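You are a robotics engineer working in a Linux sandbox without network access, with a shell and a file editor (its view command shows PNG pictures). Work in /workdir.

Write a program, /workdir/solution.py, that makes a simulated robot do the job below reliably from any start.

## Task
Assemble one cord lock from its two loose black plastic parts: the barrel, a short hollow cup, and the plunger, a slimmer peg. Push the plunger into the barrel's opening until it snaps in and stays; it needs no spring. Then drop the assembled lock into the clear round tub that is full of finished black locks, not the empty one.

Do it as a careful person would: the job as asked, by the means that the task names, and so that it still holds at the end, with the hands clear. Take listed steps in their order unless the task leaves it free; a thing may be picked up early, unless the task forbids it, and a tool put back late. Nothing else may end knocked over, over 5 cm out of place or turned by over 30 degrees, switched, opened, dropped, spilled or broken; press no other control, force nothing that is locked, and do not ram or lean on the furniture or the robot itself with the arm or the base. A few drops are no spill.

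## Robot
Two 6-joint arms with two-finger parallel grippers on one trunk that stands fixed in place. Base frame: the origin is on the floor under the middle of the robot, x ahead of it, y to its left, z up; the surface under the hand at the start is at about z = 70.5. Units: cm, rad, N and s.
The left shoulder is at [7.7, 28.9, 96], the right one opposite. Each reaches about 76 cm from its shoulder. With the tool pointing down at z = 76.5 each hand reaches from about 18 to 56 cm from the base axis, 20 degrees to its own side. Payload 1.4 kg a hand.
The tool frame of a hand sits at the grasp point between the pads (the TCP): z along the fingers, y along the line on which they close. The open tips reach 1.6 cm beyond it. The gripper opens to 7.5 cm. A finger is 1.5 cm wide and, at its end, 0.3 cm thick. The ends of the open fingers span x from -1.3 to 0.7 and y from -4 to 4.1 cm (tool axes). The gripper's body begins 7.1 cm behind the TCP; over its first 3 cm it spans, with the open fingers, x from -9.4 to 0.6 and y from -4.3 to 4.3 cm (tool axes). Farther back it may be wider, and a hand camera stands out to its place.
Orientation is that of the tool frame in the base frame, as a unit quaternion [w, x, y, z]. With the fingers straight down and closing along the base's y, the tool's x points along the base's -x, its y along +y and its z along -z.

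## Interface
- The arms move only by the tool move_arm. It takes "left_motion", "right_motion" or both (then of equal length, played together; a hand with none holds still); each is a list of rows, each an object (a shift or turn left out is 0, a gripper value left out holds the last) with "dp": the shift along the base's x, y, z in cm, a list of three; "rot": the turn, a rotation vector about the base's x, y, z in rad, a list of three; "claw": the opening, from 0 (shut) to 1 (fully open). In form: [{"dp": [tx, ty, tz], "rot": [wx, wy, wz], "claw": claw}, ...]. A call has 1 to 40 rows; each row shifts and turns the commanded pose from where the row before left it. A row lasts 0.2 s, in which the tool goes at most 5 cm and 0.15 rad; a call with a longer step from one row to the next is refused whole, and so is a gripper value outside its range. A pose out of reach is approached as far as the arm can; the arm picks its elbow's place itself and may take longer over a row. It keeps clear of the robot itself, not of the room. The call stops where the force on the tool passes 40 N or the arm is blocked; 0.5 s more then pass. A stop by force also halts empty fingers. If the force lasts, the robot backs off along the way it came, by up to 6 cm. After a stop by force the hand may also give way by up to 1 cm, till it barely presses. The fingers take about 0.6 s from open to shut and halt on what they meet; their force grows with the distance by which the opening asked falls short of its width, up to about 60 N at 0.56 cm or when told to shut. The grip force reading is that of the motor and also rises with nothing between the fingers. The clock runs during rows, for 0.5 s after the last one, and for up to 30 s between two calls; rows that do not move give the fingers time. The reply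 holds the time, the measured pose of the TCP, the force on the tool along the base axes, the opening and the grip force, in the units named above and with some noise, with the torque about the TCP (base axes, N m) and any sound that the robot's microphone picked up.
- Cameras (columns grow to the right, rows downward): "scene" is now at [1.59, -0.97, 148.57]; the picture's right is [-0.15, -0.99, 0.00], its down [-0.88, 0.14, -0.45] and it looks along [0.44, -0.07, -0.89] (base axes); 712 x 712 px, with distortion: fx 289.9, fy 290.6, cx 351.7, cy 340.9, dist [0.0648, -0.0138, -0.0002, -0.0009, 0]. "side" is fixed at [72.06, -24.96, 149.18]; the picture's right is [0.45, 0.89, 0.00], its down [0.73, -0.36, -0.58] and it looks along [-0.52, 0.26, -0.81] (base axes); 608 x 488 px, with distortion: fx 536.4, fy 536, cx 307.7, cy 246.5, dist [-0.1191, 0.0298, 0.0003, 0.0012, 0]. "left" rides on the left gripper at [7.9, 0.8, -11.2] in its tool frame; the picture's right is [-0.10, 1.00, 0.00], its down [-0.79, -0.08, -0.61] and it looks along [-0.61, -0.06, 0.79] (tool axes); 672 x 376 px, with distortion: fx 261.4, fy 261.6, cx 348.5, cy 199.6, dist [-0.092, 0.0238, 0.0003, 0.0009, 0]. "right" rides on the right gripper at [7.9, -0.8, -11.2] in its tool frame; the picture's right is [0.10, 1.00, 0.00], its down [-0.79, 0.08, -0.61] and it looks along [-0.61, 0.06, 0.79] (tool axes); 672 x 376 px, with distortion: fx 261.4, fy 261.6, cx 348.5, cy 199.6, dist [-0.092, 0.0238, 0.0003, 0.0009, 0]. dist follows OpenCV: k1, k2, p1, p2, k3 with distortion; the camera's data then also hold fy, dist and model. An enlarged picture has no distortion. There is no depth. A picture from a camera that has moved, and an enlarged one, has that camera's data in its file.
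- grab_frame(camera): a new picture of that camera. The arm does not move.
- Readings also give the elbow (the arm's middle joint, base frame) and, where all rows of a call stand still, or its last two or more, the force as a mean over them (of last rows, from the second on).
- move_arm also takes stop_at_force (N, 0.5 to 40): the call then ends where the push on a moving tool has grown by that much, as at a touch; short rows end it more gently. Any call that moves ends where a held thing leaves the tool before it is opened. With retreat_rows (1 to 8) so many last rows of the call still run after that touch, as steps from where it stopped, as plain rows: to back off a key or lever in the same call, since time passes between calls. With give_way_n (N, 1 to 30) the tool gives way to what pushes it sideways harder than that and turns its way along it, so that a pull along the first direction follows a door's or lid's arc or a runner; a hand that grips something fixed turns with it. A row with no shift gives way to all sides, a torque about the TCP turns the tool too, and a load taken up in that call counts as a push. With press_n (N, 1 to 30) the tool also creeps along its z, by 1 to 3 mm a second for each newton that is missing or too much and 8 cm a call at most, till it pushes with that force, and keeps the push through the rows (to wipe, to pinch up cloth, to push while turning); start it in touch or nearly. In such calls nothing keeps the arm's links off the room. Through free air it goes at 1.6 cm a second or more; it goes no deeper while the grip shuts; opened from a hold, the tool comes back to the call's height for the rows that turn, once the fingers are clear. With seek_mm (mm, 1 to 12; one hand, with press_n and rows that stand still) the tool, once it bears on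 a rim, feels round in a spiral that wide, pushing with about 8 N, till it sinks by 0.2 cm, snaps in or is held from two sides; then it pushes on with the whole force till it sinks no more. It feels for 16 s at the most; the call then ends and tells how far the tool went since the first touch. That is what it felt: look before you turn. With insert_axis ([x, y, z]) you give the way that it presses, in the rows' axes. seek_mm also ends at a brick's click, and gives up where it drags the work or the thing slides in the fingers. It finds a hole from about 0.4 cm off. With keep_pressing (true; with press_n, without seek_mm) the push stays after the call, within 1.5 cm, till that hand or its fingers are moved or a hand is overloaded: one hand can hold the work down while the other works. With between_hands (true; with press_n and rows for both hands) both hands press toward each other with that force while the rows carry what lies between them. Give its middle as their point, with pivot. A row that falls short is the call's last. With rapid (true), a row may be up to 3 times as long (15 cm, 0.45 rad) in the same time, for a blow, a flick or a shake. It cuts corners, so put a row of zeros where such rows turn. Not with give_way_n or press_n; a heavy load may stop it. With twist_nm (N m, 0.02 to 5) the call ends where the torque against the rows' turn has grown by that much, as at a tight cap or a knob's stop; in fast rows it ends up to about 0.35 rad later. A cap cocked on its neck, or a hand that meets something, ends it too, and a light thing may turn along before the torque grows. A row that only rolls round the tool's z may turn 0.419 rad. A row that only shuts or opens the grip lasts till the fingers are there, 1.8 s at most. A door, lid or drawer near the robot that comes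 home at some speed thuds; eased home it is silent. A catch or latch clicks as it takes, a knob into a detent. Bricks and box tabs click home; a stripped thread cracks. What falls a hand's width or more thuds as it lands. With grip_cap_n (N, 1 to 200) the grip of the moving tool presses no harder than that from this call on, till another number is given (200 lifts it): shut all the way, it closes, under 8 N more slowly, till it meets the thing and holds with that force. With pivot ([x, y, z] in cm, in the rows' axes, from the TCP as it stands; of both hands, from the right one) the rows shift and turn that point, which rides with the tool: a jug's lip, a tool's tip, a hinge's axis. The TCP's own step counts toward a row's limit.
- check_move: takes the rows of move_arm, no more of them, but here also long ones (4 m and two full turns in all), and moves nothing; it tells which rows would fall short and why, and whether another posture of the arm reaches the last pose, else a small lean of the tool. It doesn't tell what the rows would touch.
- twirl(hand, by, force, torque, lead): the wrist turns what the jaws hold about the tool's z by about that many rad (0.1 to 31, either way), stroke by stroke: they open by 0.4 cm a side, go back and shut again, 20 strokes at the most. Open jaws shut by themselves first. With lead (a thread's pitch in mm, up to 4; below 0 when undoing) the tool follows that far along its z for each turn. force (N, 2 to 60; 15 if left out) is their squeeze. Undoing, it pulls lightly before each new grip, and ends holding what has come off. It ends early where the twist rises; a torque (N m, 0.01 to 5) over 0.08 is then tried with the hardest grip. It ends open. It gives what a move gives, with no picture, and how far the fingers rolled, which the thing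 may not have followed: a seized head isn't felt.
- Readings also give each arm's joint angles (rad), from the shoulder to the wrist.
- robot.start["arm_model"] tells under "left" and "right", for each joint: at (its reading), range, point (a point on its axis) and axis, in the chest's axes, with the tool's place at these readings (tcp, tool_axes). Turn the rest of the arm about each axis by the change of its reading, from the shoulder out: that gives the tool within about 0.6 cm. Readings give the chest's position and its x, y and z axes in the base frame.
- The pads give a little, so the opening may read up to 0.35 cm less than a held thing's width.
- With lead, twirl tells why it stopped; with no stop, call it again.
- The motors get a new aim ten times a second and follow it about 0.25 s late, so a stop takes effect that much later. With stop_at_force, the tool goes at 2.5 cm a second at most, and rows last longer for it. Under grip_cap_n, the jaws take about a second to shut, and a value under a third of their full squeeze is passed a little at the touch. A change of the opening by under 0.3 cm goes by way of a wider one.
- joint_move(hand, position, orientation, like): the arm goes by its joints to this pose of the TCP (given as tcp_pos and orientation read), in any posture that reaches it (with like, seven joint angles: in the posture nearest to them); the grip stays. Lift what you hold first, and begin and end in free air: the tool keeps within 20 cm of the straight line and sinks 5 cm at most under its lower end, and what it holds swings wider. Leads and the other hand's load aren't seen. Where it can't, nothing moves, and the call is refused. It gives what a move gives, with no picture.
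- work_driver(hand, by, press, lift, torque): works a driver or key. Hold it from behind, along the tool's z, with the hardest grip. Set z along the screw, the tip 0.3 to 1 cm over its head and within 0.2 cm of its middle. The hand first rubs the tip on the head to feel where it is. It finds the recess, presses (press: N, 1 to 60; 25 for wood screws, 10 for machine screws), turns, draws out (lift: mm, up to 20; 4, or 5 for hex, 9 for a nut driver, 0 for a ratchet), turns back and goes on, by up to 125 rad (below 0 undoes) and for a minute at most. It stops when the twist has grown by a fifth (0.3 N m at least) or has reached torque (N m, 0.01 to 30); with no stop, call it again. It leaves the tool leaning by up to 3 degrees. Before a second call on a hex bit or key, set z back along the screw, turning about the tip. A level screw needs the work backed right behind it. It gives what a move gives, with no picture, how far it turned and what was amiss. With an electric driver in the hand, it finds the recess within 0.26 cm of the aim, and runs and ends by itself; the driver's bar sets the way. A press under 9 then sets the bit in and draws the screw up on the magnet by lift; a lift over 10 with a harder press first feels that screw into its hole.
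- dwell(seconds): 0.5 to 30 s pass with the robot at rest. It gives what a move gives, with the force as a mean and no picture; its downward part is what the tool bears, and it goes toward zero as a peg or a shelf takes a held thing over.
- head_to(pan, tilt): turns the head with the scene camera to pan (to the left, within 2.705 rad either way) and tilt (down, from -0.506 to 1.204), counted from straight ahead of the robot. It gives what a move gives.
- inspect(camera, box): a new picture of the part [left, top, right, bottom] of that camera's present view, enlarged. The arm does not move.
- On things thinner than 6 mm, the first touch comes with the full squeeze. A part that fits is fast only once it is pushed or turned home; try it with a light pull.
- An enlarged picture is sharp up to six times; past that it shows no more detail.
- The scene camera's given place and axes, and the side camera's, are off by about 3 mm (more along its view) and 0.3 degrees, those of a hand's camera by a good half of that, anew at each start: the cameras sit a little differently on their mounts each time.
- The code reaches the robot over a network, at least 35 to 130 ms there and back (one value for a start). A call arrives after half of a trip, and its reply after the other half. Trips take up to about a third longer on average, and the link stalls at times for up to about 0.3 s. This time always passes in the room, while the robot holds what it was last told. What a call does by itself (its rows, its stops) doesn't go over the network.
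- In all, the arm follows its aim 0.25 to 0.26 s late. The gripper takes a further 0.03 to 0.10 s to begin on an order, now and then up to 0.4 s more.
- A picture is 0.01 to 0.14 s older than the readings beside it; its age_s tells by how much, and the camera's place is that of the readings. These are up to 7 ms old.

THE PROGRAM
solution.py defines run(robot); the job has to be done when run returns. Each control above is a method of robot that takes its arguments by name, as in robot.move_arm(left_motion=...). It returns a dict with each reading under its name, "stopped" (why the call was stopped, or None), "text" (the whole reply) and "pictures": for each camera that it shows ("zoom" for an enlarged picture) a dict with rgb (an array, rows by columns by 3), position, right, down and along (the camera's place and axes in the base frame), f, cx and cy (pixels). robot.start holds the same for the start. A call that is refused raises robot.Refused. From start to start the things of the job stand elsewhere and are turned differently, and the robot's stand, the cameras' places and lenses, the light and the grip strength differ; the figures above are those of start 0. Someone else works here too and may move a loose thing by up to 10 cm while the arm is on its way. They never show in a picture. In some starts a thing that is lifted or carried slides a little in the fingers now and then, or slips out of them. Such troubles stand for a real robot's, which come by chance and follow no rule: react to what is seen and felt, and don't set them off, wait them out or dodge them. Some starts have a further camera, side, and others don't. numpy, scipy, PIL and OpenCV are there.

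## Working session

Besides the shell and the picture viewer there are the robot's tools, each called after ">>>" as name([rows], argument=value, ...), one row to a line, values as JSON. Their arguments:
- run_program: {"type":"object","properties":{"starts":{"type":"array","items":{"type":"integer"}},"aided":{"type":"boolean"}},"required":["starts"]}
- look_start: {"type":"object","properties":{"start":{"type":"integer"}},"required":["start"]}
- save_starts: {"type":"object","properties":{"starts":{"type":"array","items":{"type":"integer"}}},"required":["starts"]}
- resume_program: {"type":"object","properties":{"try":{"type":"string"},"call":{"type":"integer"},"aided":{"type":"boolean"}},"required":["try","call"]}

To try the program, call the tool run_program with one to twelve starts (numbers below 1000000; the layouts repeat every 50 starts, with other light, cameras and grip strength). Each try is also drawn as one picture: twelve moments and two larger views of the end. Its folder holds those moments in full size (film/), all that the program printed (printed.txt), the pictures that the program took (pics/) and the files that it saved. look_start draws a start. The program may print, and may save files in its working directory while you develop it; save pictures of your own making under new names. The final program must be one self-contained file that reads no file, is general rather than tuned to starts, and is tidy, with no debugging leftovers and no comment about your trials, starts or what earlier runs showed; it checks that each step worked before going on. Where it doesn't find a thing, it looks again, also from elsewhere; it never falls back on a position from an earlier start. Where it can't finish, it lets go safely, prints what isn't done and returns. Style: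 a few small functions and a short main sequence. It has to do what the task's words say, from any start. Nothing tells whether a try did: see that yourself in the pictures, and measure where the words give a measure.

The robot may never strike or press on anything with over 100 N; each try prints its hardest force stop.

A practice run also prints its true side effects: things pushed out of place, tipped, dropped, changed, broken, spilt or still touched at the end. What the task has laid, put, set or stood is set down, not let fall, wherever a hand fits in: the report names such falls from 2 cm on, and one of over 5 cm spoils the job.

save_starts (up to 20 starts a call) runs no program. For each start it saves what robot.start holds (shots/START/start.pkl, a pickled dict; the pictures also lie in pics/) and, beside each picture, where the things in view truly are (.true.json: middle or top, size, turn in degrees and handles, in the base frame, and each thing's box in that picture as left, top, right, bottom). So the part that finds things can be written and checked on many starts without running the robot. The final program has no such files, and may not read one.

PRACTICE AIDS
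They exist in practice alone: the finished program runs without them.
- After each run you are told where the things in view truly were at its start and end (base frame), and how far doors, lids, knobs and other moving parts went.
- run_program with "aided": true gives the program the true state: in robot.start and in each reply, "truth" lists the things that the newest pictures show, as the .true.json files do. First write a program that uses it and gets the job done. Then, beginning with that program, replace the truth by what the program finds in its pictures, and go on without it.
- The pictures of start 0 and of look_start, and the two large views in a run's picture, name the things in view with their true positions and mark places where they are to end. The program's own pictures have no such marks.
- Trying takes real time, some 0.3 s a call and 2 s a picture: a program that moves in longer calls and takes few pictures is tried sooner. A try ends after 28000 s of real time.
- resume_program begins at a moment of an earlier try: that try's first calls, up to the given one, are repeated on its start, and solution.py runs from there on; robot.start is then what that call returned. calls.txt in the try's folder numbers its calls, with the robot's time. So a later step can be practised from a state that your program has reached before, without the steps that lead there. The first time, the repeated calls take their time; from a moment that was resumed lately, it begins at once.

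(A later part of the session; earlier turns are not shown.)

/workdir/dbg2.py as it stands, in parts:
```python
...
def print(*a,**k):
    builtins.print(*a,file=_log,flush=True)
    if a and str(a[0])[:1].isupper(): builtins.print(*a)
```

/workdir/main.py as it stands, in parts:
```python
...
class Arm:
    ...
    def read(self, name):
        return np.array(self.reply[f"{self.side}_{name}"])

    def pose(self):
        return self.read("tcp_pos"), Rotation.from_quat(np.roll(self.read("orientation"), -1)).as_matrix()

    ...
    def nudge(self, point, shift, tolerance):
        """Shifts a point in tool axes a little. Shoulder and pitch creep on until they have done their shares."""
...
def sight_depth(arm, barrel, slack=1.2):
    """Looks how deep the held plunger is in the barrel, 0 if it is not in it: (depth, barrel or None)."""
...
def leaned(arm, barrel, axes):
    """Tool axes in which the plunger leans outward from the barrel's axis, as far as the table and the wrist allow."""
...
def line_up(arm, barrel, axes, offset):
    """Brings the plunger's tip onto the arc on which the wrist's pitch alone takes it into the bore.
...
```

```bash
cd /workdir && cat main.py | sed -n 470,930p; cat mk.sh; cat dbg2.py
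```

```text
            angles[FINE] += np.sign(wanted) * steps / levers
            self.move(self.forward(angles)[:2], step=0.4, wait=0)
            steps, spent = np.zeros(3), spent + steps

    def look(self, points, zoom):
        """An enlarged picture round some points, with the tool's pose and with the fingers marked as hidden."""
        tcp, axes = self.pose()
        lens = self.lens.changed(eye=tcp + axes @ self.mount[0], axes=axes @ self.mount[1])
        view = enlarge(self.robot, self.side, lens, points, zoom)
        axes = view.axes @ self.mount[1].T
        view.tool = view.eye - axes @ self.mount[0], axes
        gap = self.read("gripper_width") / 2
        finger = np.array([[x, gap + y, z] for x, y, z in [
            (.05, -.1, .12), (.05, .45, .12), (-1.3, -.1, .12), (-1.3, .45, .12),
            (.1, -.1, -6), (.1, 2.2, -6), (-6, -.1, -6), (-6, 2.2, -6)]])
        view.hidden = view.mask([view.tool[0] + (self.tip + finger * [1, side, 1]) @ axes.T for side in (1, -1)])
        return view


def fingertip_ray(view, corner):
    """The direction in which the camera sees the end of the finger that should lie at this corner."""
    left, top = np.int32(view.project(corner)) - [40, 30]
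    patch = view.light[top:top + 70, left:left + 80]
    dark = patch < (np.percentile(patch, 3) + np.percentile(patch, 70)) / 2
    labels = cv2.connectedComponents(dark.astype(np.uint8))[1]
    finger = labels == np.bincount(labels[-1], dark[-1]).argmax()
    end = np.flatnonzero(finger.any(1))[0]
    return unit(view.ray(np.array([left + np.nonzero(finger[end:end + 7])[1].mean(), top + end - 0.5])))


def find_fingertips(arm):
    """Measures, over bare table, where the open fingers' corners lie as the hand's camera sees them."""
    for place in ([36, 38], [42, 44], [38, 30]):
        arm.move((np.r_[place, TABLE + 16], attitude(0, 0.2)), claw=1.0, step=4, wait=2)
        view = arm.look(arm.pose()[0] + arm.pose()[1] @ FINGERTIP, 3.5)
        tcp, axes = view.tool
        rows, sides = [], []
        for side in (1, -1):
            corner = tcp + axes @ (FINGERTIP + [0, side * (arm.read("gripper_width") / 2 + 0.16), 0])
            ray = fingertip_ray(view, corner)
            rows.extend(np.eye(3) - np.outer(ray, ray))
            sides.extend(rows[-3:] @ (view.eye - corner))
        shift = np.linalg.lstsq(rows, sides, rcond=None)[0]
        print("tip", axes.T @ shift, np.abs(rows @ shift - sides).max())  #dbg
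        if np.linalg.norm(shift) < 0.55 and np.abs(rows @ shift - sides).max() < 0.03:
            arm.tip = FINGERTIP + axes.T @ shift
            return


# ---------------------------------------------------------------- getting about

def stance(arm, spot, tubs, choices):
    """Tool axes for the first (heading, tilt) in which the hand can work at a spot, clear of the tubs; or None."""
    for yaw, tilt in choices:
        axes, ahead = attitude(yaw, tilt) @ arm.skew, heading(yaw)
        poses = [(spot + shift - axes @ arm.tip, axes) for shift in (0.9 * ahead, -ahead, 8 * UP)]
        clear = all(apart(tub, spot - back * ahead) > TUB_RADIUS + 3.5 for tub in tubs for back in (8, 12, 16))
        if clear and all(arm.solve(*pose, margin=0.08) is not None for pose in poses):
            return axes
    return None


def facing(arm, spot, tubs, tilts=TILTS):
    """A stance with the first of these tilts that will do, and as straight out from the shoulder as may be."""
    swerves = (0, .3, -.3, .6, -.6, .9, -.9)
    return stance(arm, spot, tubs, [(arm.bearing(spot) + swerve, tilt) for tilt in tilts for swerve in swerves])


def travel(arm, tcp, axes, tubs, **options):
    """Goes to a pose on a way that curves round the shoulder and passes over the tubs in between."""
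    here, rot = arm.aim[0] - arm.shoulder, arm.aim[1]
    sweep = (arm.bearing(tcp) - arm.bearing(arm.aim[0])) * UP
    shift, spin = turn(-sweep) @ (tcp - arm.shoulder) - here, rotvec(turn(-sweep) @ axes @ rot.T)
    way = [(arm.shoulder + turn(k * sweep) @ (here + k * shift), turn(k * sweep) @ turn(k * spin) @ rot)
           for k in np.linspace(0, 1, 7)]
    hand = [place - back * tool[:, 2] for place, tool in way for back in (0, 8, 16)]
    if any(apart(point, tub) < TUB_RADIUS + 5 for point in hand for tub in tubs):
        way = [(np.maximum(place, [-np.inf, -np.inf, TABLE + TUB_RIM + 6.5]), tool) for place, tool in way]
    arm.move(*[pose for pose in way if arm.solve(*pose) is not None], (tcp, axes), **options)


def park(arm, scene):
    """Takes the hand out of the head camera's view; with a part in it, it stays low over bare table."""
    if arm.held:
        axes = attitude(0, TILTS[0])
        travel(arm, scene.bare + 5 * UP - axes @ arm.tip, axes, scene.tubs)
    else:
        side = np.sign(arm.shoulder[1])
        travel(arm, np.array([22, 50 * side, TABLE + 28]), attitude(0.9 * side, 0.1), scene.tubs, step=4)


def survey(arm, scene, lookout=None):
    """Finds the tubs and the loose parts with the head camera, or else with the hand's camera from a lookout."""
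    park(arm, scene)
    view = overview(arm.robot)
    scene.tubs, scene.full = find_tubs(view)
    if not arm.held:
        scene.bare = find_bare_place(view, arm.shoulder)
    if lookout:
        travel(arm, np.r_[lookout, TABLE + 20], attitude(0, 0), scene.tubs)
        view = arm.look(np.r_[lookout, TABLE], zoom=1)
        view = view.without(arm.held.placed(*view.tool)) if arm.held else view
        scene.full = scene.full or find_tubs(view)[1]
    scene.wide, scene.slim = find_spots(view, scene.tubs, arm.shoulder)


def glimpse(arm, guesses):
    """Searches the hand camera's wider view for a part; None if it is not there."""
    view = arm.look(guesses[0].at(LENGTH / 2), zoom=3)
    return measure(view.without(arm.held.placed(*view.tool)) if arm.held else view, guesses, slack=3.5)


def find_part(arm, scene, shapes, spots, tilts):
    """Takes the hand to one spot after another until its camera sees one of the shapes there."""
    for spot in spots[:3]:
        axes = facing(arm, spot, scene.tubs, tilts)
        if axes is None:
            continue
        travel(arm, spot + 2 * UP - axes @ (arm.tip + [0, 0, 4]), axes, scene.tubs, claw=None if arm.held else 1.0)
        part = glimpse(arm, [guess for shape in shapes for guess in resting(shape, spot)])
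        if part and abs(part.lowest() - TABLE) < 2.5:
            scene.height = part.lowest()
            return part
    raise NotFound(f"no {shapes[0].name} is to be seen within reach")


# ---------------------------------------------------------------- gripping and letting go

def grip(arm, scene, part, axes, height, inset=(0, 0, 0)):
    """Grips a part and lifts it. Its axis, at this height, comes to lie by inset from the fingers' corner."""
    if axes is None:
        raise Setback(f"the {part.shape.name} is out of reach")
    point = arm.tip + inset
    travel(arm, part.at(height) + 3.5 * UP - axes @ point, axes, [], claw=0.5 if part.shape is LOCK else 0.33)
    part = glimpse(arm, [part])
    if part:
        arm.lower(part.at(height) + 1.2 * UP - axes @ point, axes)
    for _ in range(25):
        view = part and arm.look(part.at(LENGTH / 2), zoom=5.5)
        part = part and measure(view, [part], slack=1.2)
        if part is None:
            raise Setback("the part has gone from under the fingers")
        miss = part.at(height) - view.tool[0] - view.tool[1] @ point
        print("grip miss", miss, "calls", CALLS[0])  #dbg
        if np.hypot(*miss[:2]) < 0.13 and abs(miss[2]) < 0.1:
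            arm.held, scene.height = part.relative(*view.tool), part.lowest()
            arm.move(claw=0, wait=6)
            arm.rise(3.5, step=1)
            return
        arm.nudge(point, miss, np.array([0.06, 0.06]))
    raise Setback("the fingers do not come to rest at the part")


def check_grip(arm, view=None):
    """Measures anew how the plunger sits in the fingers."""
    view = view or arm.look(arm.held.placed(*arm.pose()).at(LENGTH / 2), zoom=5.5)
    plunger = arm.held.placed(*view.tool)
    axes = [turn(angle * view.tool[1][:, 1]) @ plunger.axis for angle in (-0.6, -0.3, 0.3, 0.6)]
    turned = [Part(PLUNGER, plunger.at(1.3) - 1.3 * axis, axis) for axis in axes]
    plunger = measure(view, [plunger], slack=0.8) or measure(view, turned, slack=0.8)
    if plunger is None:
        raise BadGrip("the plunger has turned in the fingers")
    arm.held = plunger.relative(*view.tool)
    print(" held", arm.held.foot, arm.held.axis, "width", arm.read("gripper_width"))  #dbg


def upright_tilt(arm):
    """The tool's tilt at which the held part is upright."""
    return np.arctan2(-arm.held.axis[0], -arm.held.axis[2])


def touch_down(arm):
    """Lowers the hand until the table stops it, and takes the push off again."""
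    heights = []
    while len(heights) < 8 or heights[-5] - heights[-1] > 0.2:
        if len(heights) > 30:
            raise Setback("there is no table under the hand")
        arm.move((arm.aim[0] - 0.25 * UP, arm.aim[1]), wait=0)
        heights.append(arm.pose()[0][2])
    print("touch", np.round(heights, 2), arm.aim[0])  #dbg
    arm.move((arm.aim[0] + 0.7 * UP, arm.aim[1]))


def let_go(arm):
    """Opens the fingers and draws them back."""
    arm.held = None
    arm.move(claw=arm.read("gripper_width") / 7.5 + 0.15, wait=5)
    arm.move((arm.aim[0] - 3.5 * arm.aim[1][:, 2] + 2 * UP, arm.aim[1]), step=1)


def set_down(arm, scene):
    """Sets the held part on bare table: upright if the grip allows it, else lying with its tip as far outward as may be."""
    tilts = (upright_tilt(arm) + np.array([0, LYING, -LYING]) + np.pi) % (2 * np.pi) - np.pi
    beyond = np.abs(tilts - np.clip(tilts, *TILT_RANGE))
    tilt = np.clip(tilts[0], *TILT_RANGE) if beyond[0] < 0.15 else np.clip(tilts[1 + beyond[1:].argmin()], TILT_RANGE[0], 0.85)
    yaws = sorted(np.arange(-2, 2.1, 0.2), key=lambda yaw: (attitude(yaw, tilt) @ arm.held.axis)[0] + 0.3 * abs(yaw - 0.1))
    spot = scene.bare + UP
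    axes = stance(arm, spot, scene.tubs, [(yaw, tilt) for yaw in yaws])
    print("Set down", tilts.round(2), tilt, spot, axes is not None and axes[:, 2])  #dbg
    if axes is None:
        raise Setback("there is no room to set the part down")
    park(arm, scene)
    travel(arm, spot + 4.5 * UP - axes @ arm.tip, axes, scene.tubs)
    touch_down(arm)
    shot(arm, arm.tip)  #dbg
    let_go(arm)


def along(arm, scene, part, tilts):
    """A stance with the fingers closing across a lying part, best with its tip pointing away from the hand."""
    yaw = np.arctan2(-part.axis[1], -part.axis[0])
    turns = [flip + askew for askew in (0, .25, -.25, .5, -.5, .8, -.8, 1.2, -1.2) for flip in (0, np.pi)]
    return stance(arm, part.at(LENGTH / 2), scene.tubs, [(yaw + by, tilt) for by in turns for tilt in tilts])


# ---------------------------------------------------------------- the steps

def take_plunger(arm, scene):
    """Grips the standing plunger by its head, with a tilt that also reaches the barrel. A fallen one is set up first."""
    in_barrel = LOCK._replace(slants=(0,))
    plunger = find_part(arm, scene, [PLUNGER, in_barrel], scene.slim + scene.wide, TILTS[4:] + TILTS[:4])
    if plunger.slant() > 2.5:
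        grip(arm, scene, plunger, facing(arm, plunger.foot, scene.tubs, TILTS[5:]), 0.4, inset=(-0.25, 0, -0.23))
        raise BadGrip("the plunger stands on its head")
    if plunger.slant() > 0.6:
        grip(arm, scene, plunger, along(arm, scene, plunger, (0.8, 0.55, 0.3, 0.9)), 1.3, inset=(-0.25, 0, -0.23))
        raise BadGrip("the plunger has fallen over")
    axes = arm.pose()[1]
    arm.skew = axes.T @ swing(UP, plunger.axis) @ axes
    tilts = [tilt for tilt in TILTS if all(facing(arm, spot, scene.tubs, [tilt]) is not None for spot in scene.wide[:1])]
    grip(arm, scene, plunger, facing(arm, plunger.at(GRIP_HEIGHT), scene.tubs, tilts or TILTS), GRIP_HEIGHT)
    arm.held = arm.held._replace(shape=PLUNGER)
    check_grip(arm)


def take_lock(arm, scene):
    """Picks a lock that has slipped from the fingers up by its barrel."""
    lock = find_part(arm, scene, [LOCK], scene.wide + scene.slim, TILTS)
    grip(arm, scene, lock, along(arm, scene, lock, TILTS[::2]), SEAT - LENGTH / 2, inset=(-0.45, 0, -0.25))


def carrying(arm, point, axes):
    """The tool's pose that puts the held plunger's tip at a point."""
    return point - axes @ arm.held.foot, axes


def sight_barrel(arm, barrel, slack):
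    """Measures the barrel past the held plunger: (barrel or None, view)."""
    view = arm.look([barrel.at(-0.3), arm.held.placed(*arm.pose()).at(LENGTH + 0.5)], zoom=5)
    return measure(view.without(arm.held.placed(*view.tool)), [barrel], slack), view


def sight_depth(arm, barrel, slack=1.2):
    """Looks how deep the held plunger is in the barrel, 0 if it is not in it: (depth, barrel or None)."""
    barrel, view = sight_barrel(arm, barrel, slack)
    if barrel is None:
        return 0, None
    share, plunger = fit(view.without(barrel), arm.held.placed(*view.tool), sway=0.03)
    axis, sight = unit(barrel.axis + plunger.axis), unit(plunger.foot - view.eye)
    gap = plunger.at(LENGTH) - barrel.at(LENGTH / 2)
    height, far, aside = np.linalg.solve(np.transpose([axis, sight, unit(np.cross(sight, axis))]), gap)
    draw('d', view.without(barrel), plunger)  #dbg
    print("depth %.3f far %.3f aside %.3f share %.2f" % (1.5 * LENGTH - height, far, aside, share), "angle %.1f" % np.degrees(np.arccos(barrel.axis @ plunger.axis)), plunger.relative(*view.tool).at(LENGTH) - arm.held.at(LENGTH))  #dbg
    in_line = share > 0.3 and -0.8 < far < 0.45 and abs(aside) < 0.15
    return 1.5 * LENGTH - height if in_line else 0, barrel


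def leaned(arm, barrel, axes):
    """Tool axes in which the plunger leans outward from the barrel's axis, as far as the table and the wrist allow."""
    upright = swing(axes @ arm.held.axis, barrel.axis) @ axes
    for lean in np.linspace(np.clip(TILT_RANGE[1] - upright_tilt(arm), 0, LEAN), 0, 4):
        axes = turn(-lean * upright[:, 1]) @ upright
        if arm.solve(*carrying(arm, barrel.at(LENGTH), axes), margin=0.08) is not None:
            print("lean", lean)  #dbg
            return axes
    raise BadGrip("the barrel is out of reach with this grip")


def line_up(arm, barrel, axes, offset):
    """Brings the plunger's tip onto the arc on which the wrist's pitch alone takes it into the bore.

    Gives the barrel, the arc's direction and the distance along it. The aim lies by offset beyond the bore's middle.
    """
    outward = unit(np.cross(axes[:, 1], barrel.axis))
    arm.lower(*carrying(arm, barrel.at(LENGTH + 1.3) + 0.8 * outward, axes))
    for _ in range(40):
        barrel, view = sight_barrel(arm, barrel, slack=1.2)
        if barrel is None:
            raise Setback("the barrel has gone from under the plunger")
        check_grip(arm, view.without(barrel))
        way = unit(arm.strokes(arm.held.foot)[:, 1])
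        side = unit(np.cross(way, UP))
        miss = barrel.at(LENGTH) + offset * outward - arm.held.placed(*view.tool).foot
        ahead = miss @ barrel.axis / (way @ barrel.axis)
        rest = miss - ahead * way
        print("entry ahead %.3f radial %.3f side %.3f" % (ahead, rest @ outward, rest @ side), "calls", CALLS[0], arm.held.foot)  #dbg
        in_line = ahead < 0.6 and abs(rest @ outward) < 0.1
        if in_line and abs(rest @ side) < 0.04:
            return barrel, way, ahead
        arm.nudge(arm.held.foot, rest @ side * side if in_line else miss - 0.42 * way, np.array([0.07, 0.15]))
    raise Setback("the plunger does not come to rest over the bore")


def enter(arm, barrel, axes, offset):
    """Swings the leaning plunger's tip into the bore. Gives the barrel, or None if the tip has missed."""
    barrel, way, ahead = line_up(arm, barrel, leaned(arm, barrel, axes), offset)
    for stroke in (ahead - 0.45 / way[2], 0.3, 0.3):
        arm.nudge(arm.held.foot, stroke * way, np.array([np.inf, 0.05]))
        depth, barrel = sight_depth(arm, barrel)
        if not 0 < depth < ENTERED:
            break
    return barrel if depth >= ENTERED else None


def pushing(arm, pose, force):
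    """The aim at which the plunger's tip pushes with this force: each joint is set ahead by what it will give."""
    angles = arm.angles(pose)
    _, axes, jacobian = arm.forward(angles)
    return arm.forward(angles + jacobian.T @ np.r_[force, np.cross(axes @ arm.held.foot, force)] / STIFFNESS)[:2]


def straighten(arm, up):
    """Sets the plunger upright in the bore under a light push. Gives the pose without the push."""
    spin = rotvec(swing(arm.pose()[1] @ arm.held.axis, up))
    foot, shares = arm.held.placed(*arm.aim).foot, np.linspace(0.2, 1, 5)
    poses = [carrying(arm, foot - 0.1 * share * up, turn(share * spin) @ arm.aim[1]) for share in shares]
    arm.move(*[pushing(arm, pose, -min(3, 6 * share) * up) for pose, share in zip(poses, shares)], step=0.25)
    return poses[-1]


def press(arm, pose, up, most):
    """Pushes the plunger down, harder and harder until the snap is heard, and eases off again."""
    force = 3
    while force < most and not arm.locked:
        force += 1
        arm.move(pushing(arm, pose, -force * up), step=0.5, wait=0)
    print("pressed", force, arm.read("wrist_force"), arm.locked)  #dbg
    arm.move(pushing(arm, pose, -force / 2 * up), pose, step=1.5, wait=0)


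def snap_in(arm, barrel):
    """Presses the entered plunger home, again if it springs back."""
    up = barrel.axis
    pose = straighten(arm, up)
    for most in (11, 14, 18):
        depth, barrel = sight_depth(arm, barrel)
        if depth < ENTERED:
            return
        press(arm, pose, up, most)
        if arm.locked:
            return


def holds_lock(arm):
    """Whether the barrel hangs on the lifted plunger."""
    barrel = Part(BARREL, arm.held.at(SEAT - LENGTH), arm.held.axis).placed(*arm.pose())
    return sight_depth(arm, barrel, slack=0.5)[0] > SEAT - 0.1


def assemble(arm, scene):
    """Puts the held plunger into the barrel, snaps it in and lifts the lock."""
    check_grip(arm)
    barrel = find_part(arm, scene, [BARREL], scene.wide + scene.slim, (np.clip(upright_tilt(arm), 0.4, 0.95),) + TILTS)
    for offset in (0, 0, -0.15, 0.15, -0.25, 0.25):
        axes = facing(arm, barrel.at(LENGTH / 2), scene.tubs, [upright_tilt(arm)])
        if axes is None or not 0.35 < upright_tilt(arm) < TILT_RANGE[1] + 0.03:
            raise BadGrip("the barrel is out of reach with this grip")
        entered = enter(arm, barrel, axes, offset)
        if entered:
            scene.height = entered.lowest()
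            snap_in(arm, entered)
        arm.rise(4, step=0.7)
        arm.locked = holds_lock(arm)
        if arm.locked:
            return
        print("MISS", offset)  #dbg
        check_grip(arm)
        barrel = glimpse(arm, [entered or barrel])
        if barrel is None:
            raise NotFound("the barrel does not stand where it was")
    raise BadGrip("the plunger does not snap in")


def deliver(arm, scene):
    """Carries the lock over the tub of finished locks, lowers it to just above them and lets go."""
    if not scene.full:
        raise NotFound("the tub of finished locks is not to be seen")
    tub, ball = scene.full[0], arm.held.at(SEAT - LENGTH / 2)
    axes = facing(arm, tub, [])
    if axes is None:
        raise Setback("the tub is out of reach")
    travel(arm, tub + 4 * UP - axes @ ball, axes, scene.tubs)
    full = find_tubs(overview(arm.robot))[1]
    print("tubs again", full, tub)  #dbg
    if full and apart(tub, full[0]) > 2.5:
        raise Setback("the tub has been moved")
    arm.lower(np.r_[tub[:2], scene.height + TUB_FILL + 1.8] - axes @ ball, axes)
    print("release", arm.pose()[0] + arm.pose()[1] @ ball, scene.height)  #dbg
    shot(arm, ball)  #dbg
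    if not arm.locked:
        raise Setback("the barrel has come off")
    let_go(arm)


def attempt(arm, scene, lookout):
    """Does what is left of the job."""
    survey(arm, scene, lookout)
    try:
        if not arm.held:
            (take_lock if arm.locked else take_plunger)(arm, scene)
        elif arm.held.shape is PLUNGER:
            arm.locked = holds_lock(arm)
        if not arm.locked:
            assemble(arm, scene)
    except BadGrip:
        arm.rise(2, step=1)
        set_down(arm, scene)
        raise
    deliver(arm, scene)
    survey(arm, scene)
    if scene.wide:
        raise Setback("the lock has not stayed in the tub")


def give_up(arm, scene):
    """Lets go safely and says what is not done."""
    with suppress(Setback):
        if arm.held:
            set_down(arm, scene)
        park(arm, scene)
    print("Not done:", "the lock is not known to be in the tub." if arm.locked else "no lock is assembled or in the tub.")


def run(robot):
    arm, scene, searches = Arm(robot, "left"), Scene(), 0
    robot.head_to(pan=0, tilt=1.05)
    with suppress(Setback):
        park(Arm(robot, "right"), scene)
    with suppress(Setback):
        find_fingertips(arm)
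    for _ in range(ATTEMPTS):
        try:
            attempt(arm, scene, LOOKOUTS[searches % len(LOOKOUTS)])
            print("Done: the lock is in the tub of finished locks.")
            return
        except Setback as setback:
            print(f"Trying again: {setback}.")
            searches = searches + 1 if isinstance(setback, NotFound) else 0
            with suppress(Setback):
                arm.rise(3, step=1)
    give_up(arm, scene)
#!/bin/sh
if [ "$1" = final ]; then grep -v '#dbg' main.py > solution.py; else cat main.py dbg2.py $1 > solution.py; fi
python3 -m py_compile solution.py


np.set_printoptions(precision=2,suppress=True,linewidth=200)
_n=[0]
def draw(tag,view,*parts):
    im=(255*(view.rgb[...,::-1]/255.)**.6).astype(np.uint8).copy()
    e=view.hidden-cv2.erode(view.hidden,np.ones((3,3))); im[e>0]=im[e>0]//2+np.uint8([120,0,0])
    for part in parts:
        for pr in part.shape.solids+([part.shape.bore] if part.shape.bore else []):
            for x,y in np.round(view.project(outline(view,part.points(pr))[0][::2])).astype(int):
                if 0<=y<im.shape[0] and 0<=x<im.shape[1]: im[y,x]=(0,255,0)
    _n[0]+=1; cv2.imwrite('d%03d_%s.jpg'%(_n[0],tag),im,[1,88])
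def note(view,share,part,fits):
    draw('m',view,*([part] if part else []))
    print(' m%d'%_n[0],'%.2f'%share,*((part.shape.name,part.foot,np.degrees(part.axis).round(1)) if part else ()),np.array(sorted([f[0] for f in fits])[::-1][1:4]))
def shot(arm,p):
    t,a=arm.pose(); draw('s',arm.look(t+a@p,2))
CALLS=[0]
import builtins
_log=open('log.txt','w')
def print(*a,**k):
    builtins.print(*a,file=_log,flush=True)
    if a and str(a[0])[:1].isupper(): builtins.print(*a)
```

```bash
cd /workdir && cat runs/029_start138/log.txt | head -90; ls runs/029_start138 | head -80
```

```text
tip [ 0.14 -0.08 -0.21] 0.0018688259421548725
spot [59.55 -4.35 71.25] core -1.31 flank -0.45 around 0.02
spot [57.    8.1  71.25] core -1.60 flank -1.38 around -0.63
 m1 0.99 plunger [59.56 -5.37 70.29] [ 0.  -0.2 57.3] []
 m2 0.98 plunger [59.41 -5.47 70.43] [-0.  -0.2 57.3] []
 m3 0.90 plunger [59.42 -5.44 70.47] [-0.6  0.3 57.3] []
grip miss [-0.   -0.14 -1.24] calls 7
 m4 0.91 plunger [59.39 -5.44 70.48] [-0.7  0.2 57.3] []
grip miss [-0.14  0.07 -0.01] calls 12
 m5 0.88 plunger [59.44 -5.4  70.62] [-0.6  0.2 57.3] []
grip miss [0.02 0.02 0.11] calls 22
 m6 0.91 plunger [59.44 -5.42 70.55] [-0.7  0.3 57.3] []
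grip miss [ 0.02  0.04 -0.08] calls 26
 m7 0.99 plunger [59.36 -5.47 72.89] [ 1.4 -0.2 57.3] []
 held [ 1.39 -0.13  2.15] [-0.66  0.01 -0.75] width 0.94
 m8 0.98 plunger [59.35 -5.46 72.89] [ 2.  -0.5 57.3] []
 held [ 1.39 -0.14  2.14] [-0.67  0.01 -0.74] width 0.94
 m9 0.98 barrel [56.86  7.13 70.18] [ 0.3 -0.6 57.3] []
lean 0.2
 m10 0.99 barrel [56.5   6.9  70.27] [ 0.5 -0.3 57.3] []
 m11 1.00 plunger [57.56  6.55 73.  ] [-10.1   4.3  56.2] []
 held [ 1.38 -0.14  2.17] [-0.67  0.01 -0.75] width 0.94
entry ahead 1.887 radial 0.345 side -0.129 calls 31 [ 1.38 -0.14  2.17]
 m12 0.95 barrel [56.47  6.98 70.31] [ 0.6 -0.3 57.3] []
 m13 0.97 plunger [56.69  7.   71.81] [-8.2  3.5 56.6] []
 held [ 1.39 -0.13  2.14] [-0.66  0.01 -0.75] width 0.94
entry ahead 0.009 radial -0.169 side -0.101 calls 36 [ 1.39 -0.13  2.14]
 m14 0.97 barrel [56.57  6.97 70.37] [ 0.4 -0.4 57.3] []
 m15 1.00 plunger [56.79  6.85 72.09] [-8.7  3.6 56.5] []
 held [ 1.4  -0.13  2.13] [-0.66  0.01 -0.75] width 0.94
entry ahead 0.352 radial 0.038 side 0.011 calls 52 [ 1.4  -0.13  2.13]
 m16 0.90 barrel [56.33  7.06 70.46] [-0.2 -1.1 57.3] []
depth 0.277 far -0.293 aside 0.030 share 1.00 angle 7.7 [-0.01  0.    0.02]
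 m18 0.91 barrel [56.17  7.25 70.5 ] [-0.1 -0.8 57.3] []
depth 0.546 far -0.422 aside 0.048 share 0.98 angle 6.9 [ 0.01  0.   -0.02]
 m20 0.71 barrel [56.4   7.27 71.13] [ 0.5 -0.9 57.3] []
depth 3.271 far -1.532 aside 0.356 share 0.92 angle 2.5 [-0.24 -0.04  0.65]
 m22 0.44 barrel [54.39  8.07 71.67] [ 4.2 -2.  57.1] []
MISS 0
 m23 0.96 plunger [53.9   8.14 73.29] [ 3.7 -1.6 57.2] []
 held [ 1.36 -0.14  2.19] [-0.65  0.02 -0.76] width 0.94
 m24 0.76 barrel [56.04  7.38 70.37] [-0.2 -0.6 57.3] []
lean 0.2
 m25 0.70 barrel [55.96  7.41 70.36] [ 0.1  0.3 57.3] []
 m26 1.00 plunger [56.66  7.09 73.22] [-10.7   3.7  56.2] []
 held [ 1.36 -0.14  2.19] [-0.65  0.01 -0.76] width 0.94
entry ahead 2.131 radial 0.871 side 0.003 calls 65 [ 1.36 -0.14  2.19]
 m27 0.61 barrel [55.68  7.53 70.47] [-1.5  2.4 57.2] []
Trying again: the barrel has gone from under the plunger.
spot [55.65  8.25 71.25] core -1.49 flank -0.97 around -0.55
spot [36.   34.65 71.25] core -1.55 flank -1.18 around -1.04
spot [38.7  35.1  71.25] core -1.56 flank -1.18 around -1.05
spot [40.65 35.4  71.25] core -1.58 flank -1.19 around -1.07
spot [42.45 35.1  71.25] core -1.51 flank -1.26 around -1.06
spot [45.15 29.85 71.25] core -1.52 flank -1.39 around -1.17
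 m28 0.00 []
 m29 0.99 plunger [42.59 27.47 74.02] [ 7.5  0.4 56.8] []
 held [ 1.39 -0.13  2.15] [-0.67  0.01 -0.75] width 0.94
 m30 0.83 barrel [55.78  7.47 70.3 ] [ 0.3 -0.3 57.3] []
lean 0.2
 m31 0.69 barrel [55.95  7.36 70.36] [-0.3  1.4 57.3] []
Trying again: the barrel has gone from under the plunger.
spot [55.65  8.25 71.25] core -1.48 flank -0.96 around -0.55
spot [35.55 34.65 71.25] core -1.58 flank -1.28 around -1.08
spot [37.2  34.95 71.25] core -1.57 flank -1.17 around -1.04
spot [41.7  35.7  71.25] core -1.60 flank -1.20 around -1.09
spot [38.85 35.25 71.25] core -1.53 flank -1.17 around -1.04
spot [45.3  30.   71.25] core -1.51 flank -1.42 around -1.17
spot [40.35 34.95 71.25] core -1.51 flank -1.26 around -1.12
 m32 0.00 []
 m33 0.99 plunger [42.62 27.56 74.11] [ 7.8  0.5 56.8] []
 held [ 1.4  -0.13  2.14] [-0.67  0.01 -0.74] width 0.94
 m34 0.00 []
 m35 0.82 barrel [55.85  7.46 70.28] [ 0.  -0.2 57.3] []
lean 0.2
 m36 0.73 barrel [55.74  7.41 70.44] [-1.3  1.3 57.3] []
 m37 0.99 plunger [56.47  7.1  72.97] [-10.6   4.6  56.1] []
 held [ 1.38 -0.13  2.17] [-0.67  0.01 -0.75] width 0.94
entry ahead 1.590 radial 0.358 side -0.007 calls 80 [ 1.38 -0.13  2.17]
 m38 0.56 barrel [55.85  7.39 70.4 ] [-0.6  2.2 57.3] []
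Trying again: the barrel has gone from under the plunger.
spot [56.4   8.25 71.25] core -1.56 flank -1.26 around -0.60
spot [35.85 34.65 71.25] core -1.53 flank -1.21 around -1.04
spot [38.7  35.1  71.25] core -1.57 flank -1.18 around -1.05
spot [41.55 35.55 71.25] core -1.61 flank -1.21 around -1.10
spot [40.2  34.8  71.25] core -1.50 flank -1.25 around -1.09
spot [37.35 34.35 71.25] core -1.51 flank -1.26 around -1.11
 m39 0.00 []
 m40 1.00 plunger [42.65 27.45 74.01] [ 7.7  0.5 56.8] []
 held [ 1.4  -0.13  2.14] [-0.67  0.01 -0.74] width 0.94
calls.txt
d001_m.jpg
d002_m.jpg
d003_m.jpg
d004_m.jpg
d005_m.jpg
d006_m.jpg
d007_m.jpg
d008_m.jpg
d009_m.jpg
d010_m.jpg
d011_m.jpg
d012_m.jpg
d013_m.jpg
d014_m.jpg
d015_m.jpg
d016_m.jpg
d017_d.jpg
d018_m.jpg
d019_d.jpg
d020_m.jpg
d021_d.jpg
d022_m.jpg
d023_m.jpg
d024_m.jpg
d025_m.jpg
d026_m.jpg
d027_m.jpg
d028_m.jpg
d029_m.jpg
d030_m.jpg
d031_m.jpg
d032_m.jpg
d033_m.jpg
d034_m.jpg
d035_m.jpg
d036_m.jpg
d037_m.jpg
d038_m.jpg
d039_m.jpg
d040_m.jpg
d041_m.jpg
d042_m.jpg
d043_m.jpg
d044_m.jpg
d045_m.jpg
d046_m.jpg
d047_m.jpg
d048_m.jpg
d049_m.jpg
d050_m.jpg
d051_m.jpg
d052_m.jpg
d053_m.jpg
d054_m.jpg
d055_m.jpg
d056_m.jpg
d057_m.jpg
d058_m.jpg
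d059_m.jpg
d060_m.jpg
d061_m.jpg
d062_m.jpg
d063_m.jpg
d064_m.jpg
d065_m.jpg
d066_m.jpg
d067_m.jpg
d068_m.jpg
d069_m.jpg
d070_m.jpg
d071_m.jpg
d072_m.jpg
d073_m.jpg
d074_m.jpg
d075_m.jpg
d076_m.jpg
d077_m.jpg
d078_m.jpg
d079_m.jpg
```

```bash
cd /workdir && tail -15 runs/029_start136/log.txt; tail -15 runs/029_start136/calls.txt | cut -c1-300; ls runs/029_start136 runs/029_start136/film runs/029_start136/pics | tail -60; cat crop.py tile.py
```

```text
 m16 0.99 barrel [44.62 20.9  69.35] [ 1.9 -2.3 57.2] []
 m17 1.00 plunger [44.79 20.78 70.98] [-7.4  1.4 56.8] []
 held [1.3  0.01 2.26] [-0.61 -0.   -0.79] width 0.93
entry ahead 0.225 radial 0.055 side 0.030 calls 70 [1.3  0.01 2.26]
 m18 0.98 barrel [43.8  21.08 69.39] [ 1.5 -2.3 57.2] []
depth 0.547 far -0.001 aside -0.009 share 0.65 angle 7.2 [-0.07 -0.01  0.11]
heard snap 85.3
 m20 1.00 barrel [43.64 21.11 69.47] [ 1.7 -2.  57.2] []
depth 0.705 far -0.063 aside -0.006 share 0.55 angle 0.4 [-0.   -0.    0.01]
pressed 3 [-0.9  0.3  1.7] True
 m22 1.00 barrel [43.62 21.08 73.01] [ 1.7 -2.1 57.2] []
depth 0.695 far -0.019 aside -0.007 share 0.55 angle 0.1 [-0.01  0.    0.01]
tubs again [array([42.75, -5.25, 77.1 ])] [42.75 -5.25 77.1 ]
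release [43.19 -5.51 75.94] 69.36578778252398
Done: the lock is in the tub of finished locks.
95 85.4 s inspect
96 86.4 s move_arm
97 88.4 s move_arm
98 88.4 s inspect
99 92.4 s move_arm
100 92.5 s grab_frame
101 92.6 s inspect
102 94.0 s move_arm
103 95.5 s move_arm
104 95.6 s inspect
105 97.4 s move_arm
106 99.3 s move_arm
107 104.5 s move_arm
108 104.5 s grab_frame
109 104.6 s inspect

runs/029_start136/pics:
000_left.json
000_left.png
000_right.json
000_right.png
000_scene.json
000_scene.png
000_side.json
000_side.png
005_zoom.json
005_zoom.png
007_scene.json
007_scene.png
008_zoom.json
008_zoom.png
011_zoom.json
011_zoom.png
013_zoom.json
013_zoom.png
017_zoom.json
017_zoom.png
023_zoom.json
023_zoom.png
035_zoom.json
035_zoom.png
049_zoom.json
049_zoom.png
070_zoom.json
070_zoom.png
073_zoom.json
073_zoom.png
077_zoom.json
077_zoom.png
078_zoom.json
078_zoom.png
081_zoom.json
081_zoom.png
084_zoom.json
084_zoom.png
087_zoom.json
087_zoom.png
101_zoom.json
101_zoom.png
107_zoom.json
107_zoom.png
109_zoom.json
109_zoom.png
113_zoom.json
113_zoom.png
115_scene.json
115_scene.png
116_zoom.json
116_zoom.png
119_zoom.json
119_zoom.png
124_scene.json
124_scene.png
125_zoom.json
125_zoom.png
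import sys,cv2,numpy as np,os
out,cols=sys.argv[1],int(sys.argv[2]); ims=[]
for f in sys.argv[3:]:
    im=cv2.imread(f); h,w=im.shape[:2]; im=im[:, w//2-120:w//2+120].copy()
    cv2.putText(im,os.path.basename(f)[:-4],(4,14),0,.5,(0,255,0),1); ims.append(im)
h=max(i.shape[0] for i in ims); w=240; rows=(len(ims)+cols-1)//cols
M=np.zeros((rows*h,cols*w,3),np.uint8)
for k,im in enumerate(ims): M[k//cols*h:k//cols*h+im.shape[0],k%cols*w:k%cols*w+w]=im
cv2.imwrite(out,M)
import sys, cv2, numpy as np, os
def tile(files,out,cols=2,gamma=1.0,scale=1.0):
    ims=[]
    for f in files:
        im=cv2.imread(f)
        if gamma!=1: im=(255*(im/255.)**gamma).astype(np.uint8)
        if scale!=1: im=cv2.resize(im,None,fx=scale,fy=scale,interpolation=cv2.INTER_AREA)
        cv2.putText(im,os.path.basename(f)[:-4],(4,14),0,.5,(0,255,0),1); ims.append(im)
    h=max(i.shape[0] for i in ims); w=max(i.shape[1] for i in ims)
    rows=(len(ims)+cols-1)//cols
    M=np.zeros((rows*h,cols*w,3),np.uint8)
    for k,im in enumerate(ims): M[k//cols*h:k//cols*h+im.shape[0],k%cols*w:k%cols*w+im.shape[1]]=im
    cv2.imwrite(out,M)
if __name__=='__main__':
    tile(sys.argv[5:],sys.argv[1],int(sys.argv[2]),float(sys.argv[3]),float(sys.argv[4]))
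```

```bash
cd /workdir && R=runs/029_start138; python3 tile.py v/a.png 2 1 1 $R/d014_m.jpg $R/d016_m.jpg $R/d018_m.jpg $R/d020_m.jpg $R/d022_m.jpg $R/d024_m.jpg; sed -n 60,100p $R/calls.txt | tr '\n' ';'
```

```text
60 58.9 s move_arm;61 59.7 s move_arm;62 60.4 s move_arm;63 61.2 s move_arm;64 62.0 s move_arm;65 62.7 s move_arm;66 63.5 s move_arm;67 64.2 s move_arm;68 64.3 s inspect;69 65.4 s move_arm;70 66.1 s move_arm;71 66.9 s move_arm;72 67.7 s move_arm;73 68.4 s move_arm;74 69.2 s move_arm;75 70.0 s move_arm;76 70.0 s inspect;77 70.9 s move_arm;78 71.6 s move_arm;79 71.7 s inspect;80 75.3 s move_arm;81 75.3 s inspect;82 77.6 s move_arm;83 77.6 s inspect;84 77.7 s inspect;85 77.8 s inspect;86 79.2 s move_arm;87 80.8 s move_arm;88 80.8 s inspect;89 81.8 s move_arm;90 82.6 s move_arm;91 83.4 s move_arm;92 84.1 s move_arm;93 84.2 s inspect;94 85.8 s move_arm;95 89.3 s move_arm;96 89.4 s grab_frame;97 89.5 s inspect;98 89.7 s inspect;99 89.8 s inspect;100 93.4 s move_arm;
```

View /workdir/v/a.png

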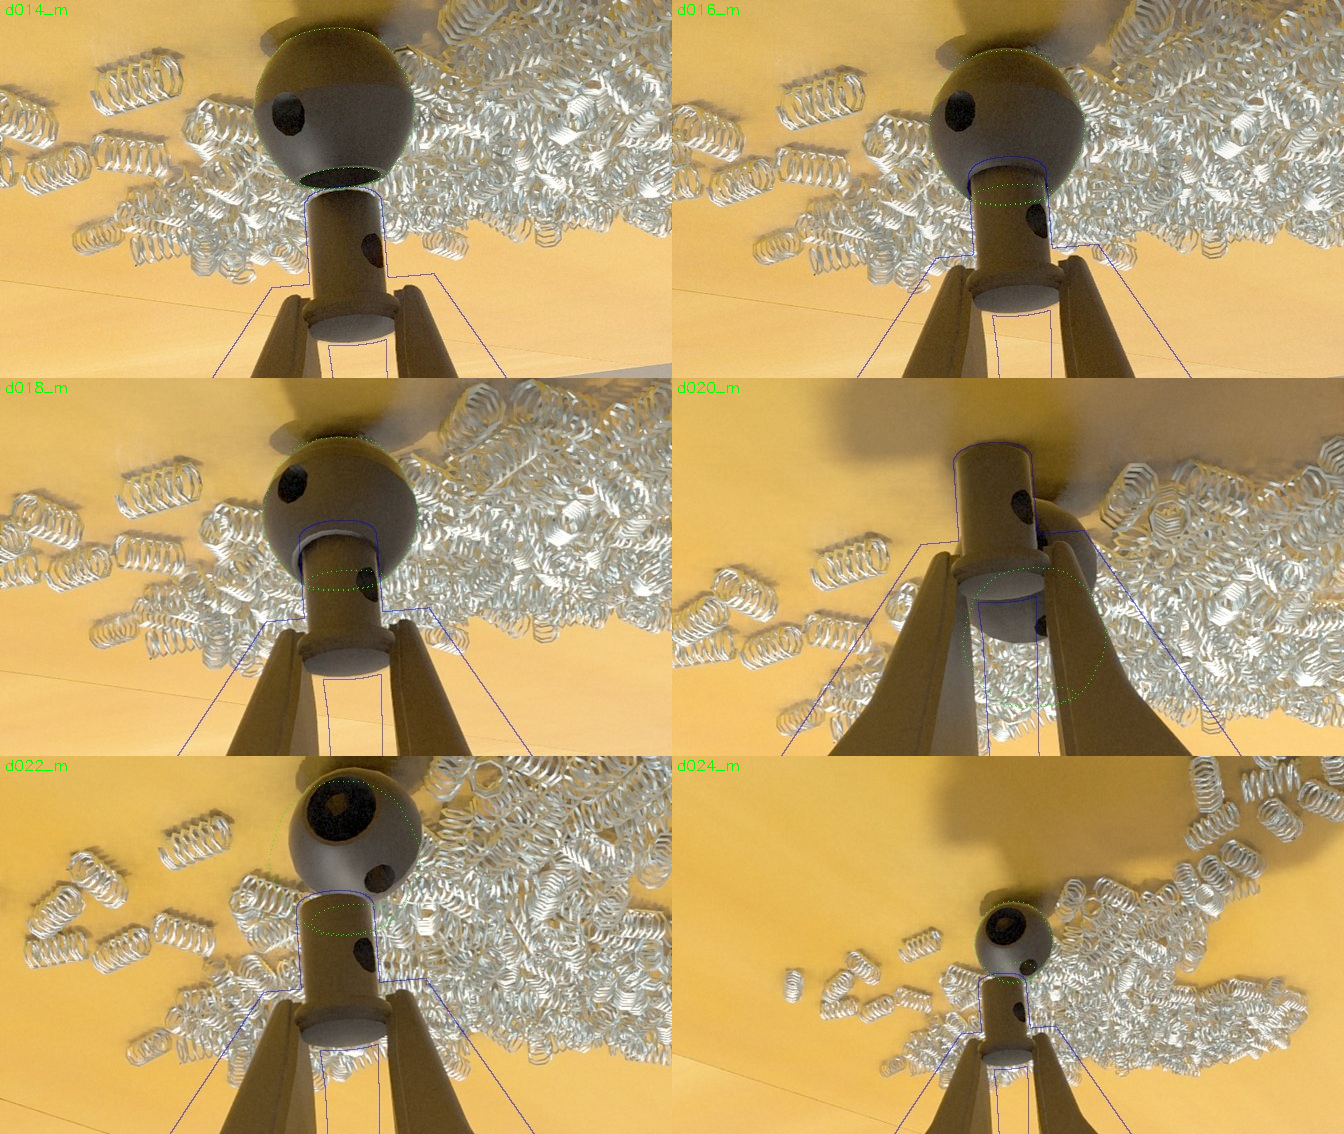

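```bash
cd /workdir && cat e_entry.py | head -60; ls shots/0 shots/0/pics; python3 -c "
import json,glob
print(open(glob.glob('shots/0/pics/*left.true.json')[0]).read()[:900])"; for d in runs/028_* runs/029_*; do echo -n "$(basename $d) "; grep -E "^entry|^depth|^lean" $d/log.txt | awk '/^lean/{l=$2} /^entry/{e=$3" "$5" "$7; n++} /^depth/{if(k<3){s=s" | "$2" "$4" a"$10}; k++} END{printf "lean %.2f n%d %s %s\n",l,n,e,s}'; done
```

```text
def run(robot):
    arm, idle = Arm(robot, "left"), Arm(robot, "right")
    park(idle); park(arm)
    robot.head_to(pan=0, tilt=1.05)
    view = overview(robot)
    tubs, full = find_tubs(view)
    wide, slim = find_spots(view, tubs)
    find_fingertips(arm)
    try:
        spot=wide[0]
        tilt = take_plunger(arm, slim[0], spot, tubs)
        axes = stance(arm, spot, tilt, tubs)
        travel(arm, *carrying(arm, spot + 3.5 * UP, axes), tubs)
        check_grip(arm)
        barrel = sight_barrel(arm, Part(BARREL, spot - LENGTH / 2 * UP, UP), slack=3, zoom=3)[0]
        for offset in (0, .13, -.13, .26, -.26):
            upright = swing(axes @ arm.held.axis, barrel.axis) @ axes
            c=CALLS[0]
            hooked, plunger, outward, side = enter(arm, barrel, upright, offset)
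            if hooked is None: print('RESULT', offset, 'lost')
            else:
                d=plunger.foot-hooked.at(LENGTH)
                print('RESULT', offset, 'depth %.3f radial %.3f side %.3f'%(-d@hooked.axis, d@outward, d@side), 'tilt',tilt,'angle %.1f'%np.degrees(np.arccos(hooked.axis@plunger.axis)),'calls',CALLS[0]-c)
            arm.rise(3, step=.7)
            barrel = sight_barrel(arm, hooked or barrel, slack=2, zoom=3)[0]
            if barrel is None: print('RESULT barrel lost'); break
    except Setback as why:
        print("RESULT SETBACK", why)
shots/0:
pics
start.pkl

shots/0/pics:
000_left.json
000_left.png
000_left.true.json
000_right.json
000_right.png
000_right.true.json
000_scene.json
000_scene.png
000_scene.true.json
000_side.json
000_side.png
000_side.true.json
{"time_s": 0.0, "things": [{"name": "lock barrel", "centre": [37.7, 8.3, 71.2], "size": [1.8, 1.8, 1.5], "yaw": -54.0, "tilt": 0, "foot_top_z": [70.5, 72.0], "box": [332, 123, 345, 135]}, {"name": "tub of cord locks", "centre": [35.5, -17.6, 73.8], "size": [13.4, 13.1, 6.6], "yaw": -137.0, "tilt": 0, "foot_top_z": [70.5, 77.1], "box": [99, 93, 212, 190]}, {"name": "lock plunger", "centre": [54.5, 0.0, 71.2], "size": [1.1, 1.0, 1.5], "yaw": -90.0, "tilt": 0, "foot_top_z": [70.5, 72.0], "box": [303, 213, 309, 222]}, {"name": "empty clear tub", "centre": [56.2, -15.5, 73.8], "size": [13.4, 13.1, 6.6], "yaw": -90.0, "tilt": 0, "foot_top_z": [70.5, 77.1], "box": [184, 204, 245, 258]}, {"name": "bag of springs", "centre": [35.4, -40.2, 71.7], "corners": [[45.6, -42.1, 72.3], [34.6, -29.8, 72.3], [25.1, -38.3, 72.2], [36.2, -50.6, 72.3]], "top_z": 73.0, "box": [6, 82, 106, 196]}]}
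028_start20 lean 0.20 n11 0.208 -0.057 0.030  | 0.551 -0.404 a6.5 | 0.539 0.021 a1.5 | 0.681 0.003 a0.2
028_start22 lean 0.20 n11 0.589 0.071 0.005  | 0.475 -0.108 a3.7 | 0.596 -0.172 a1.7 | 0.700 0.005 a0.8
028_start23 lean 0.20 n4 0.296 -0.002 0.002  | 0.584 -0.058 a7.3 | 0.579 0.050 a0.1 | 0.697 0.004 a0.5
028_start24 lean 0.20 n3 0.390 0.071 -0.016  | 0.539 0.030 a5.9 | 0.585 0.068 a0.2 | 0.691 -0.006 a0.3
028_start25 lean 0.20 n2 0.473 -0.065 -0.036  | 0.648 -0.288 a6.7 | 0.620 -0.253 a0.7 | 0.695 -0.093 a0.6
028_start26 lean 0.20 n12 0.462 -0.064 0.019  | 0.599 -0.111 a5.6 | 0.593 -0.073 a0.3 | 0.674 -0.023 a0.3
028_start27 lean 0.20 n2 0.102 -0.050 0.020  | 0.313 -0.067 a5.0 | 0.469 0.009 a4.7 | 0.584 -0.057 a1.6
028_start28 lean 0.20 n2 0.265 -0.037 0.000  | 0.681 -0.408 a7.1 | 0.716 -0.164 a0.5 | 0.717 -0.169 a0.2
028_start29 lean 0.20 n6 0.432 -0.054 0.034  | 0.616 -0.354 a5.4 | 0.621 -0.393 a0.6 | 0.717 -0.373 a0.4
028_start30 lean 0.20 n2 0.174 -0.075 0.024  | 0.106 -0.084 a9.0 | 0.582 -0.213 a7.9 | 0.654 -0.363 a1.1
028_start31 lean 0.20 n4 0.350 -0.085 -0.011  | 0.664 -0.371 a7.1 | 0.646 -0.252 a0.4 | 0.703 -0.049 a0.3
028_start9 lean 0.20 n2 0.550 -0.051 0.028  | 0.611 -0.556 a5.8 | 0.738 -0.430 a0.7 | 0.714 -0.160 a0.3
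029_start110 lean 0.20 n12 0.580 0.048 -0.037  | 0.424 -0.153 a5.1 | 0.562 -0.150 a0.9 | 0.688 -0.033 a0.1
029_start111 lean 0.20 n7 0.408 0.027 -0.022  | 0.585 -0.089 a7.0 | 0.696 0.010 a0.2 | 0.691 0.017 a0.4
029_start132 lean 0.20 n22 0.285 -0.017 0.040  | 0.547 -0.208 a3.7 | 0.590 -0.171 a1.2 | 0.708 -0.107 a0.5
029_start133 lean 0.20 n4 0.554 0.044 -0.029  | 0.572 -0.181 a7.7 | 0.725 -0.195 a0.4 | 0.723 -0.185 a0.2
029_start134 lean 0.20 n9 0.537 -0.008 -0.032  | 0.580 -0.018 a3.2 | 0.603 -0.086 a0.7 | 0.691 -0.019 a0.1
029_start135 lean 0.20 n3 0.475 0.064 -0.003  | 0.502 -0.159 a5.6 | 0.599 -0.160 a0.3 | 0.698 -0.009 a0.2
029_start136 lean 0.20 n3 0.225 0.055 0.030  | 0.547 -0.001 a7.2 | 0.705 -0.063 a0.4 | 0.695 -0.019 a0.1
029_start137 lean 0.20 n6 0.224 -0.032 -0.035  | 0.454 -0.020 a5.3 | 0.599 -0.129 a1.6 | 0.699 -0.041 a0.1
029_start138 lean 0.20 n8 2.349 0.794 -0.157  | 0.277 -0.293 a7.7 | 0.546 -0.422 a6.9 | 3.271 -1.532 a2.5
029_start139 lean 0.20 n3 0.334 -0.062 -0.032  | 0.653 -0.201 a9.3 | 0.587 -0.090 a0.6 | 0.701 -0.004 a0.0
029_start555504 lean 0.20 n11 0.426 -0.024 0.040  | 0.541 -0.133 a6.1 | 0.588 -0.108 a0.3 | 0.693 0.044 a0.4
029_start70001 lean 0.13 n4 0.578 0.043 0.009  | 0.578 -0.045 a2.1 | 0.587 0.057 a0.3 | 0.688 0.021 a0.4
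```

```bash
cd /workdir && cat > e_x.py <<'EOF'
def truth(arm):
    r=arm.robot.inspect(camera='left',box=[200,60,500,230])
    return {t['name']:(t['centre'],t['tilt']) for t in r.get('truth',[]) if 'lock ' in t['name']} if isinstance(r.get('truth'),list) else r.get('truth')
def enter(arm, barrel, axes, offset):
    barrel, way, ahead = line_up(arm, barrel, leaned(arm, barrel, axes), offset)
    print("T way",way,arm.pose()[0]+arm.pose()[1]@arm.held.foot,truth(arm))
    for k in range(6):
        arm.nudge(arm.held.foot, 0.17 * way, np.array([np.inf, 0.05]))
        depth, barrel = sight_depth(arm, barrel)
        print("T",depth,arm.pose()[0]+arm.pose()[1]@arm.held.foot,arm.read('joint angles'),truth(arm))
    raise SystemExit
_run=run
def run(robot):
    try: _run(robot)
    except SystemExit: pass
EOF
./mk.sh e_x.py
```

```text
(no output)
```

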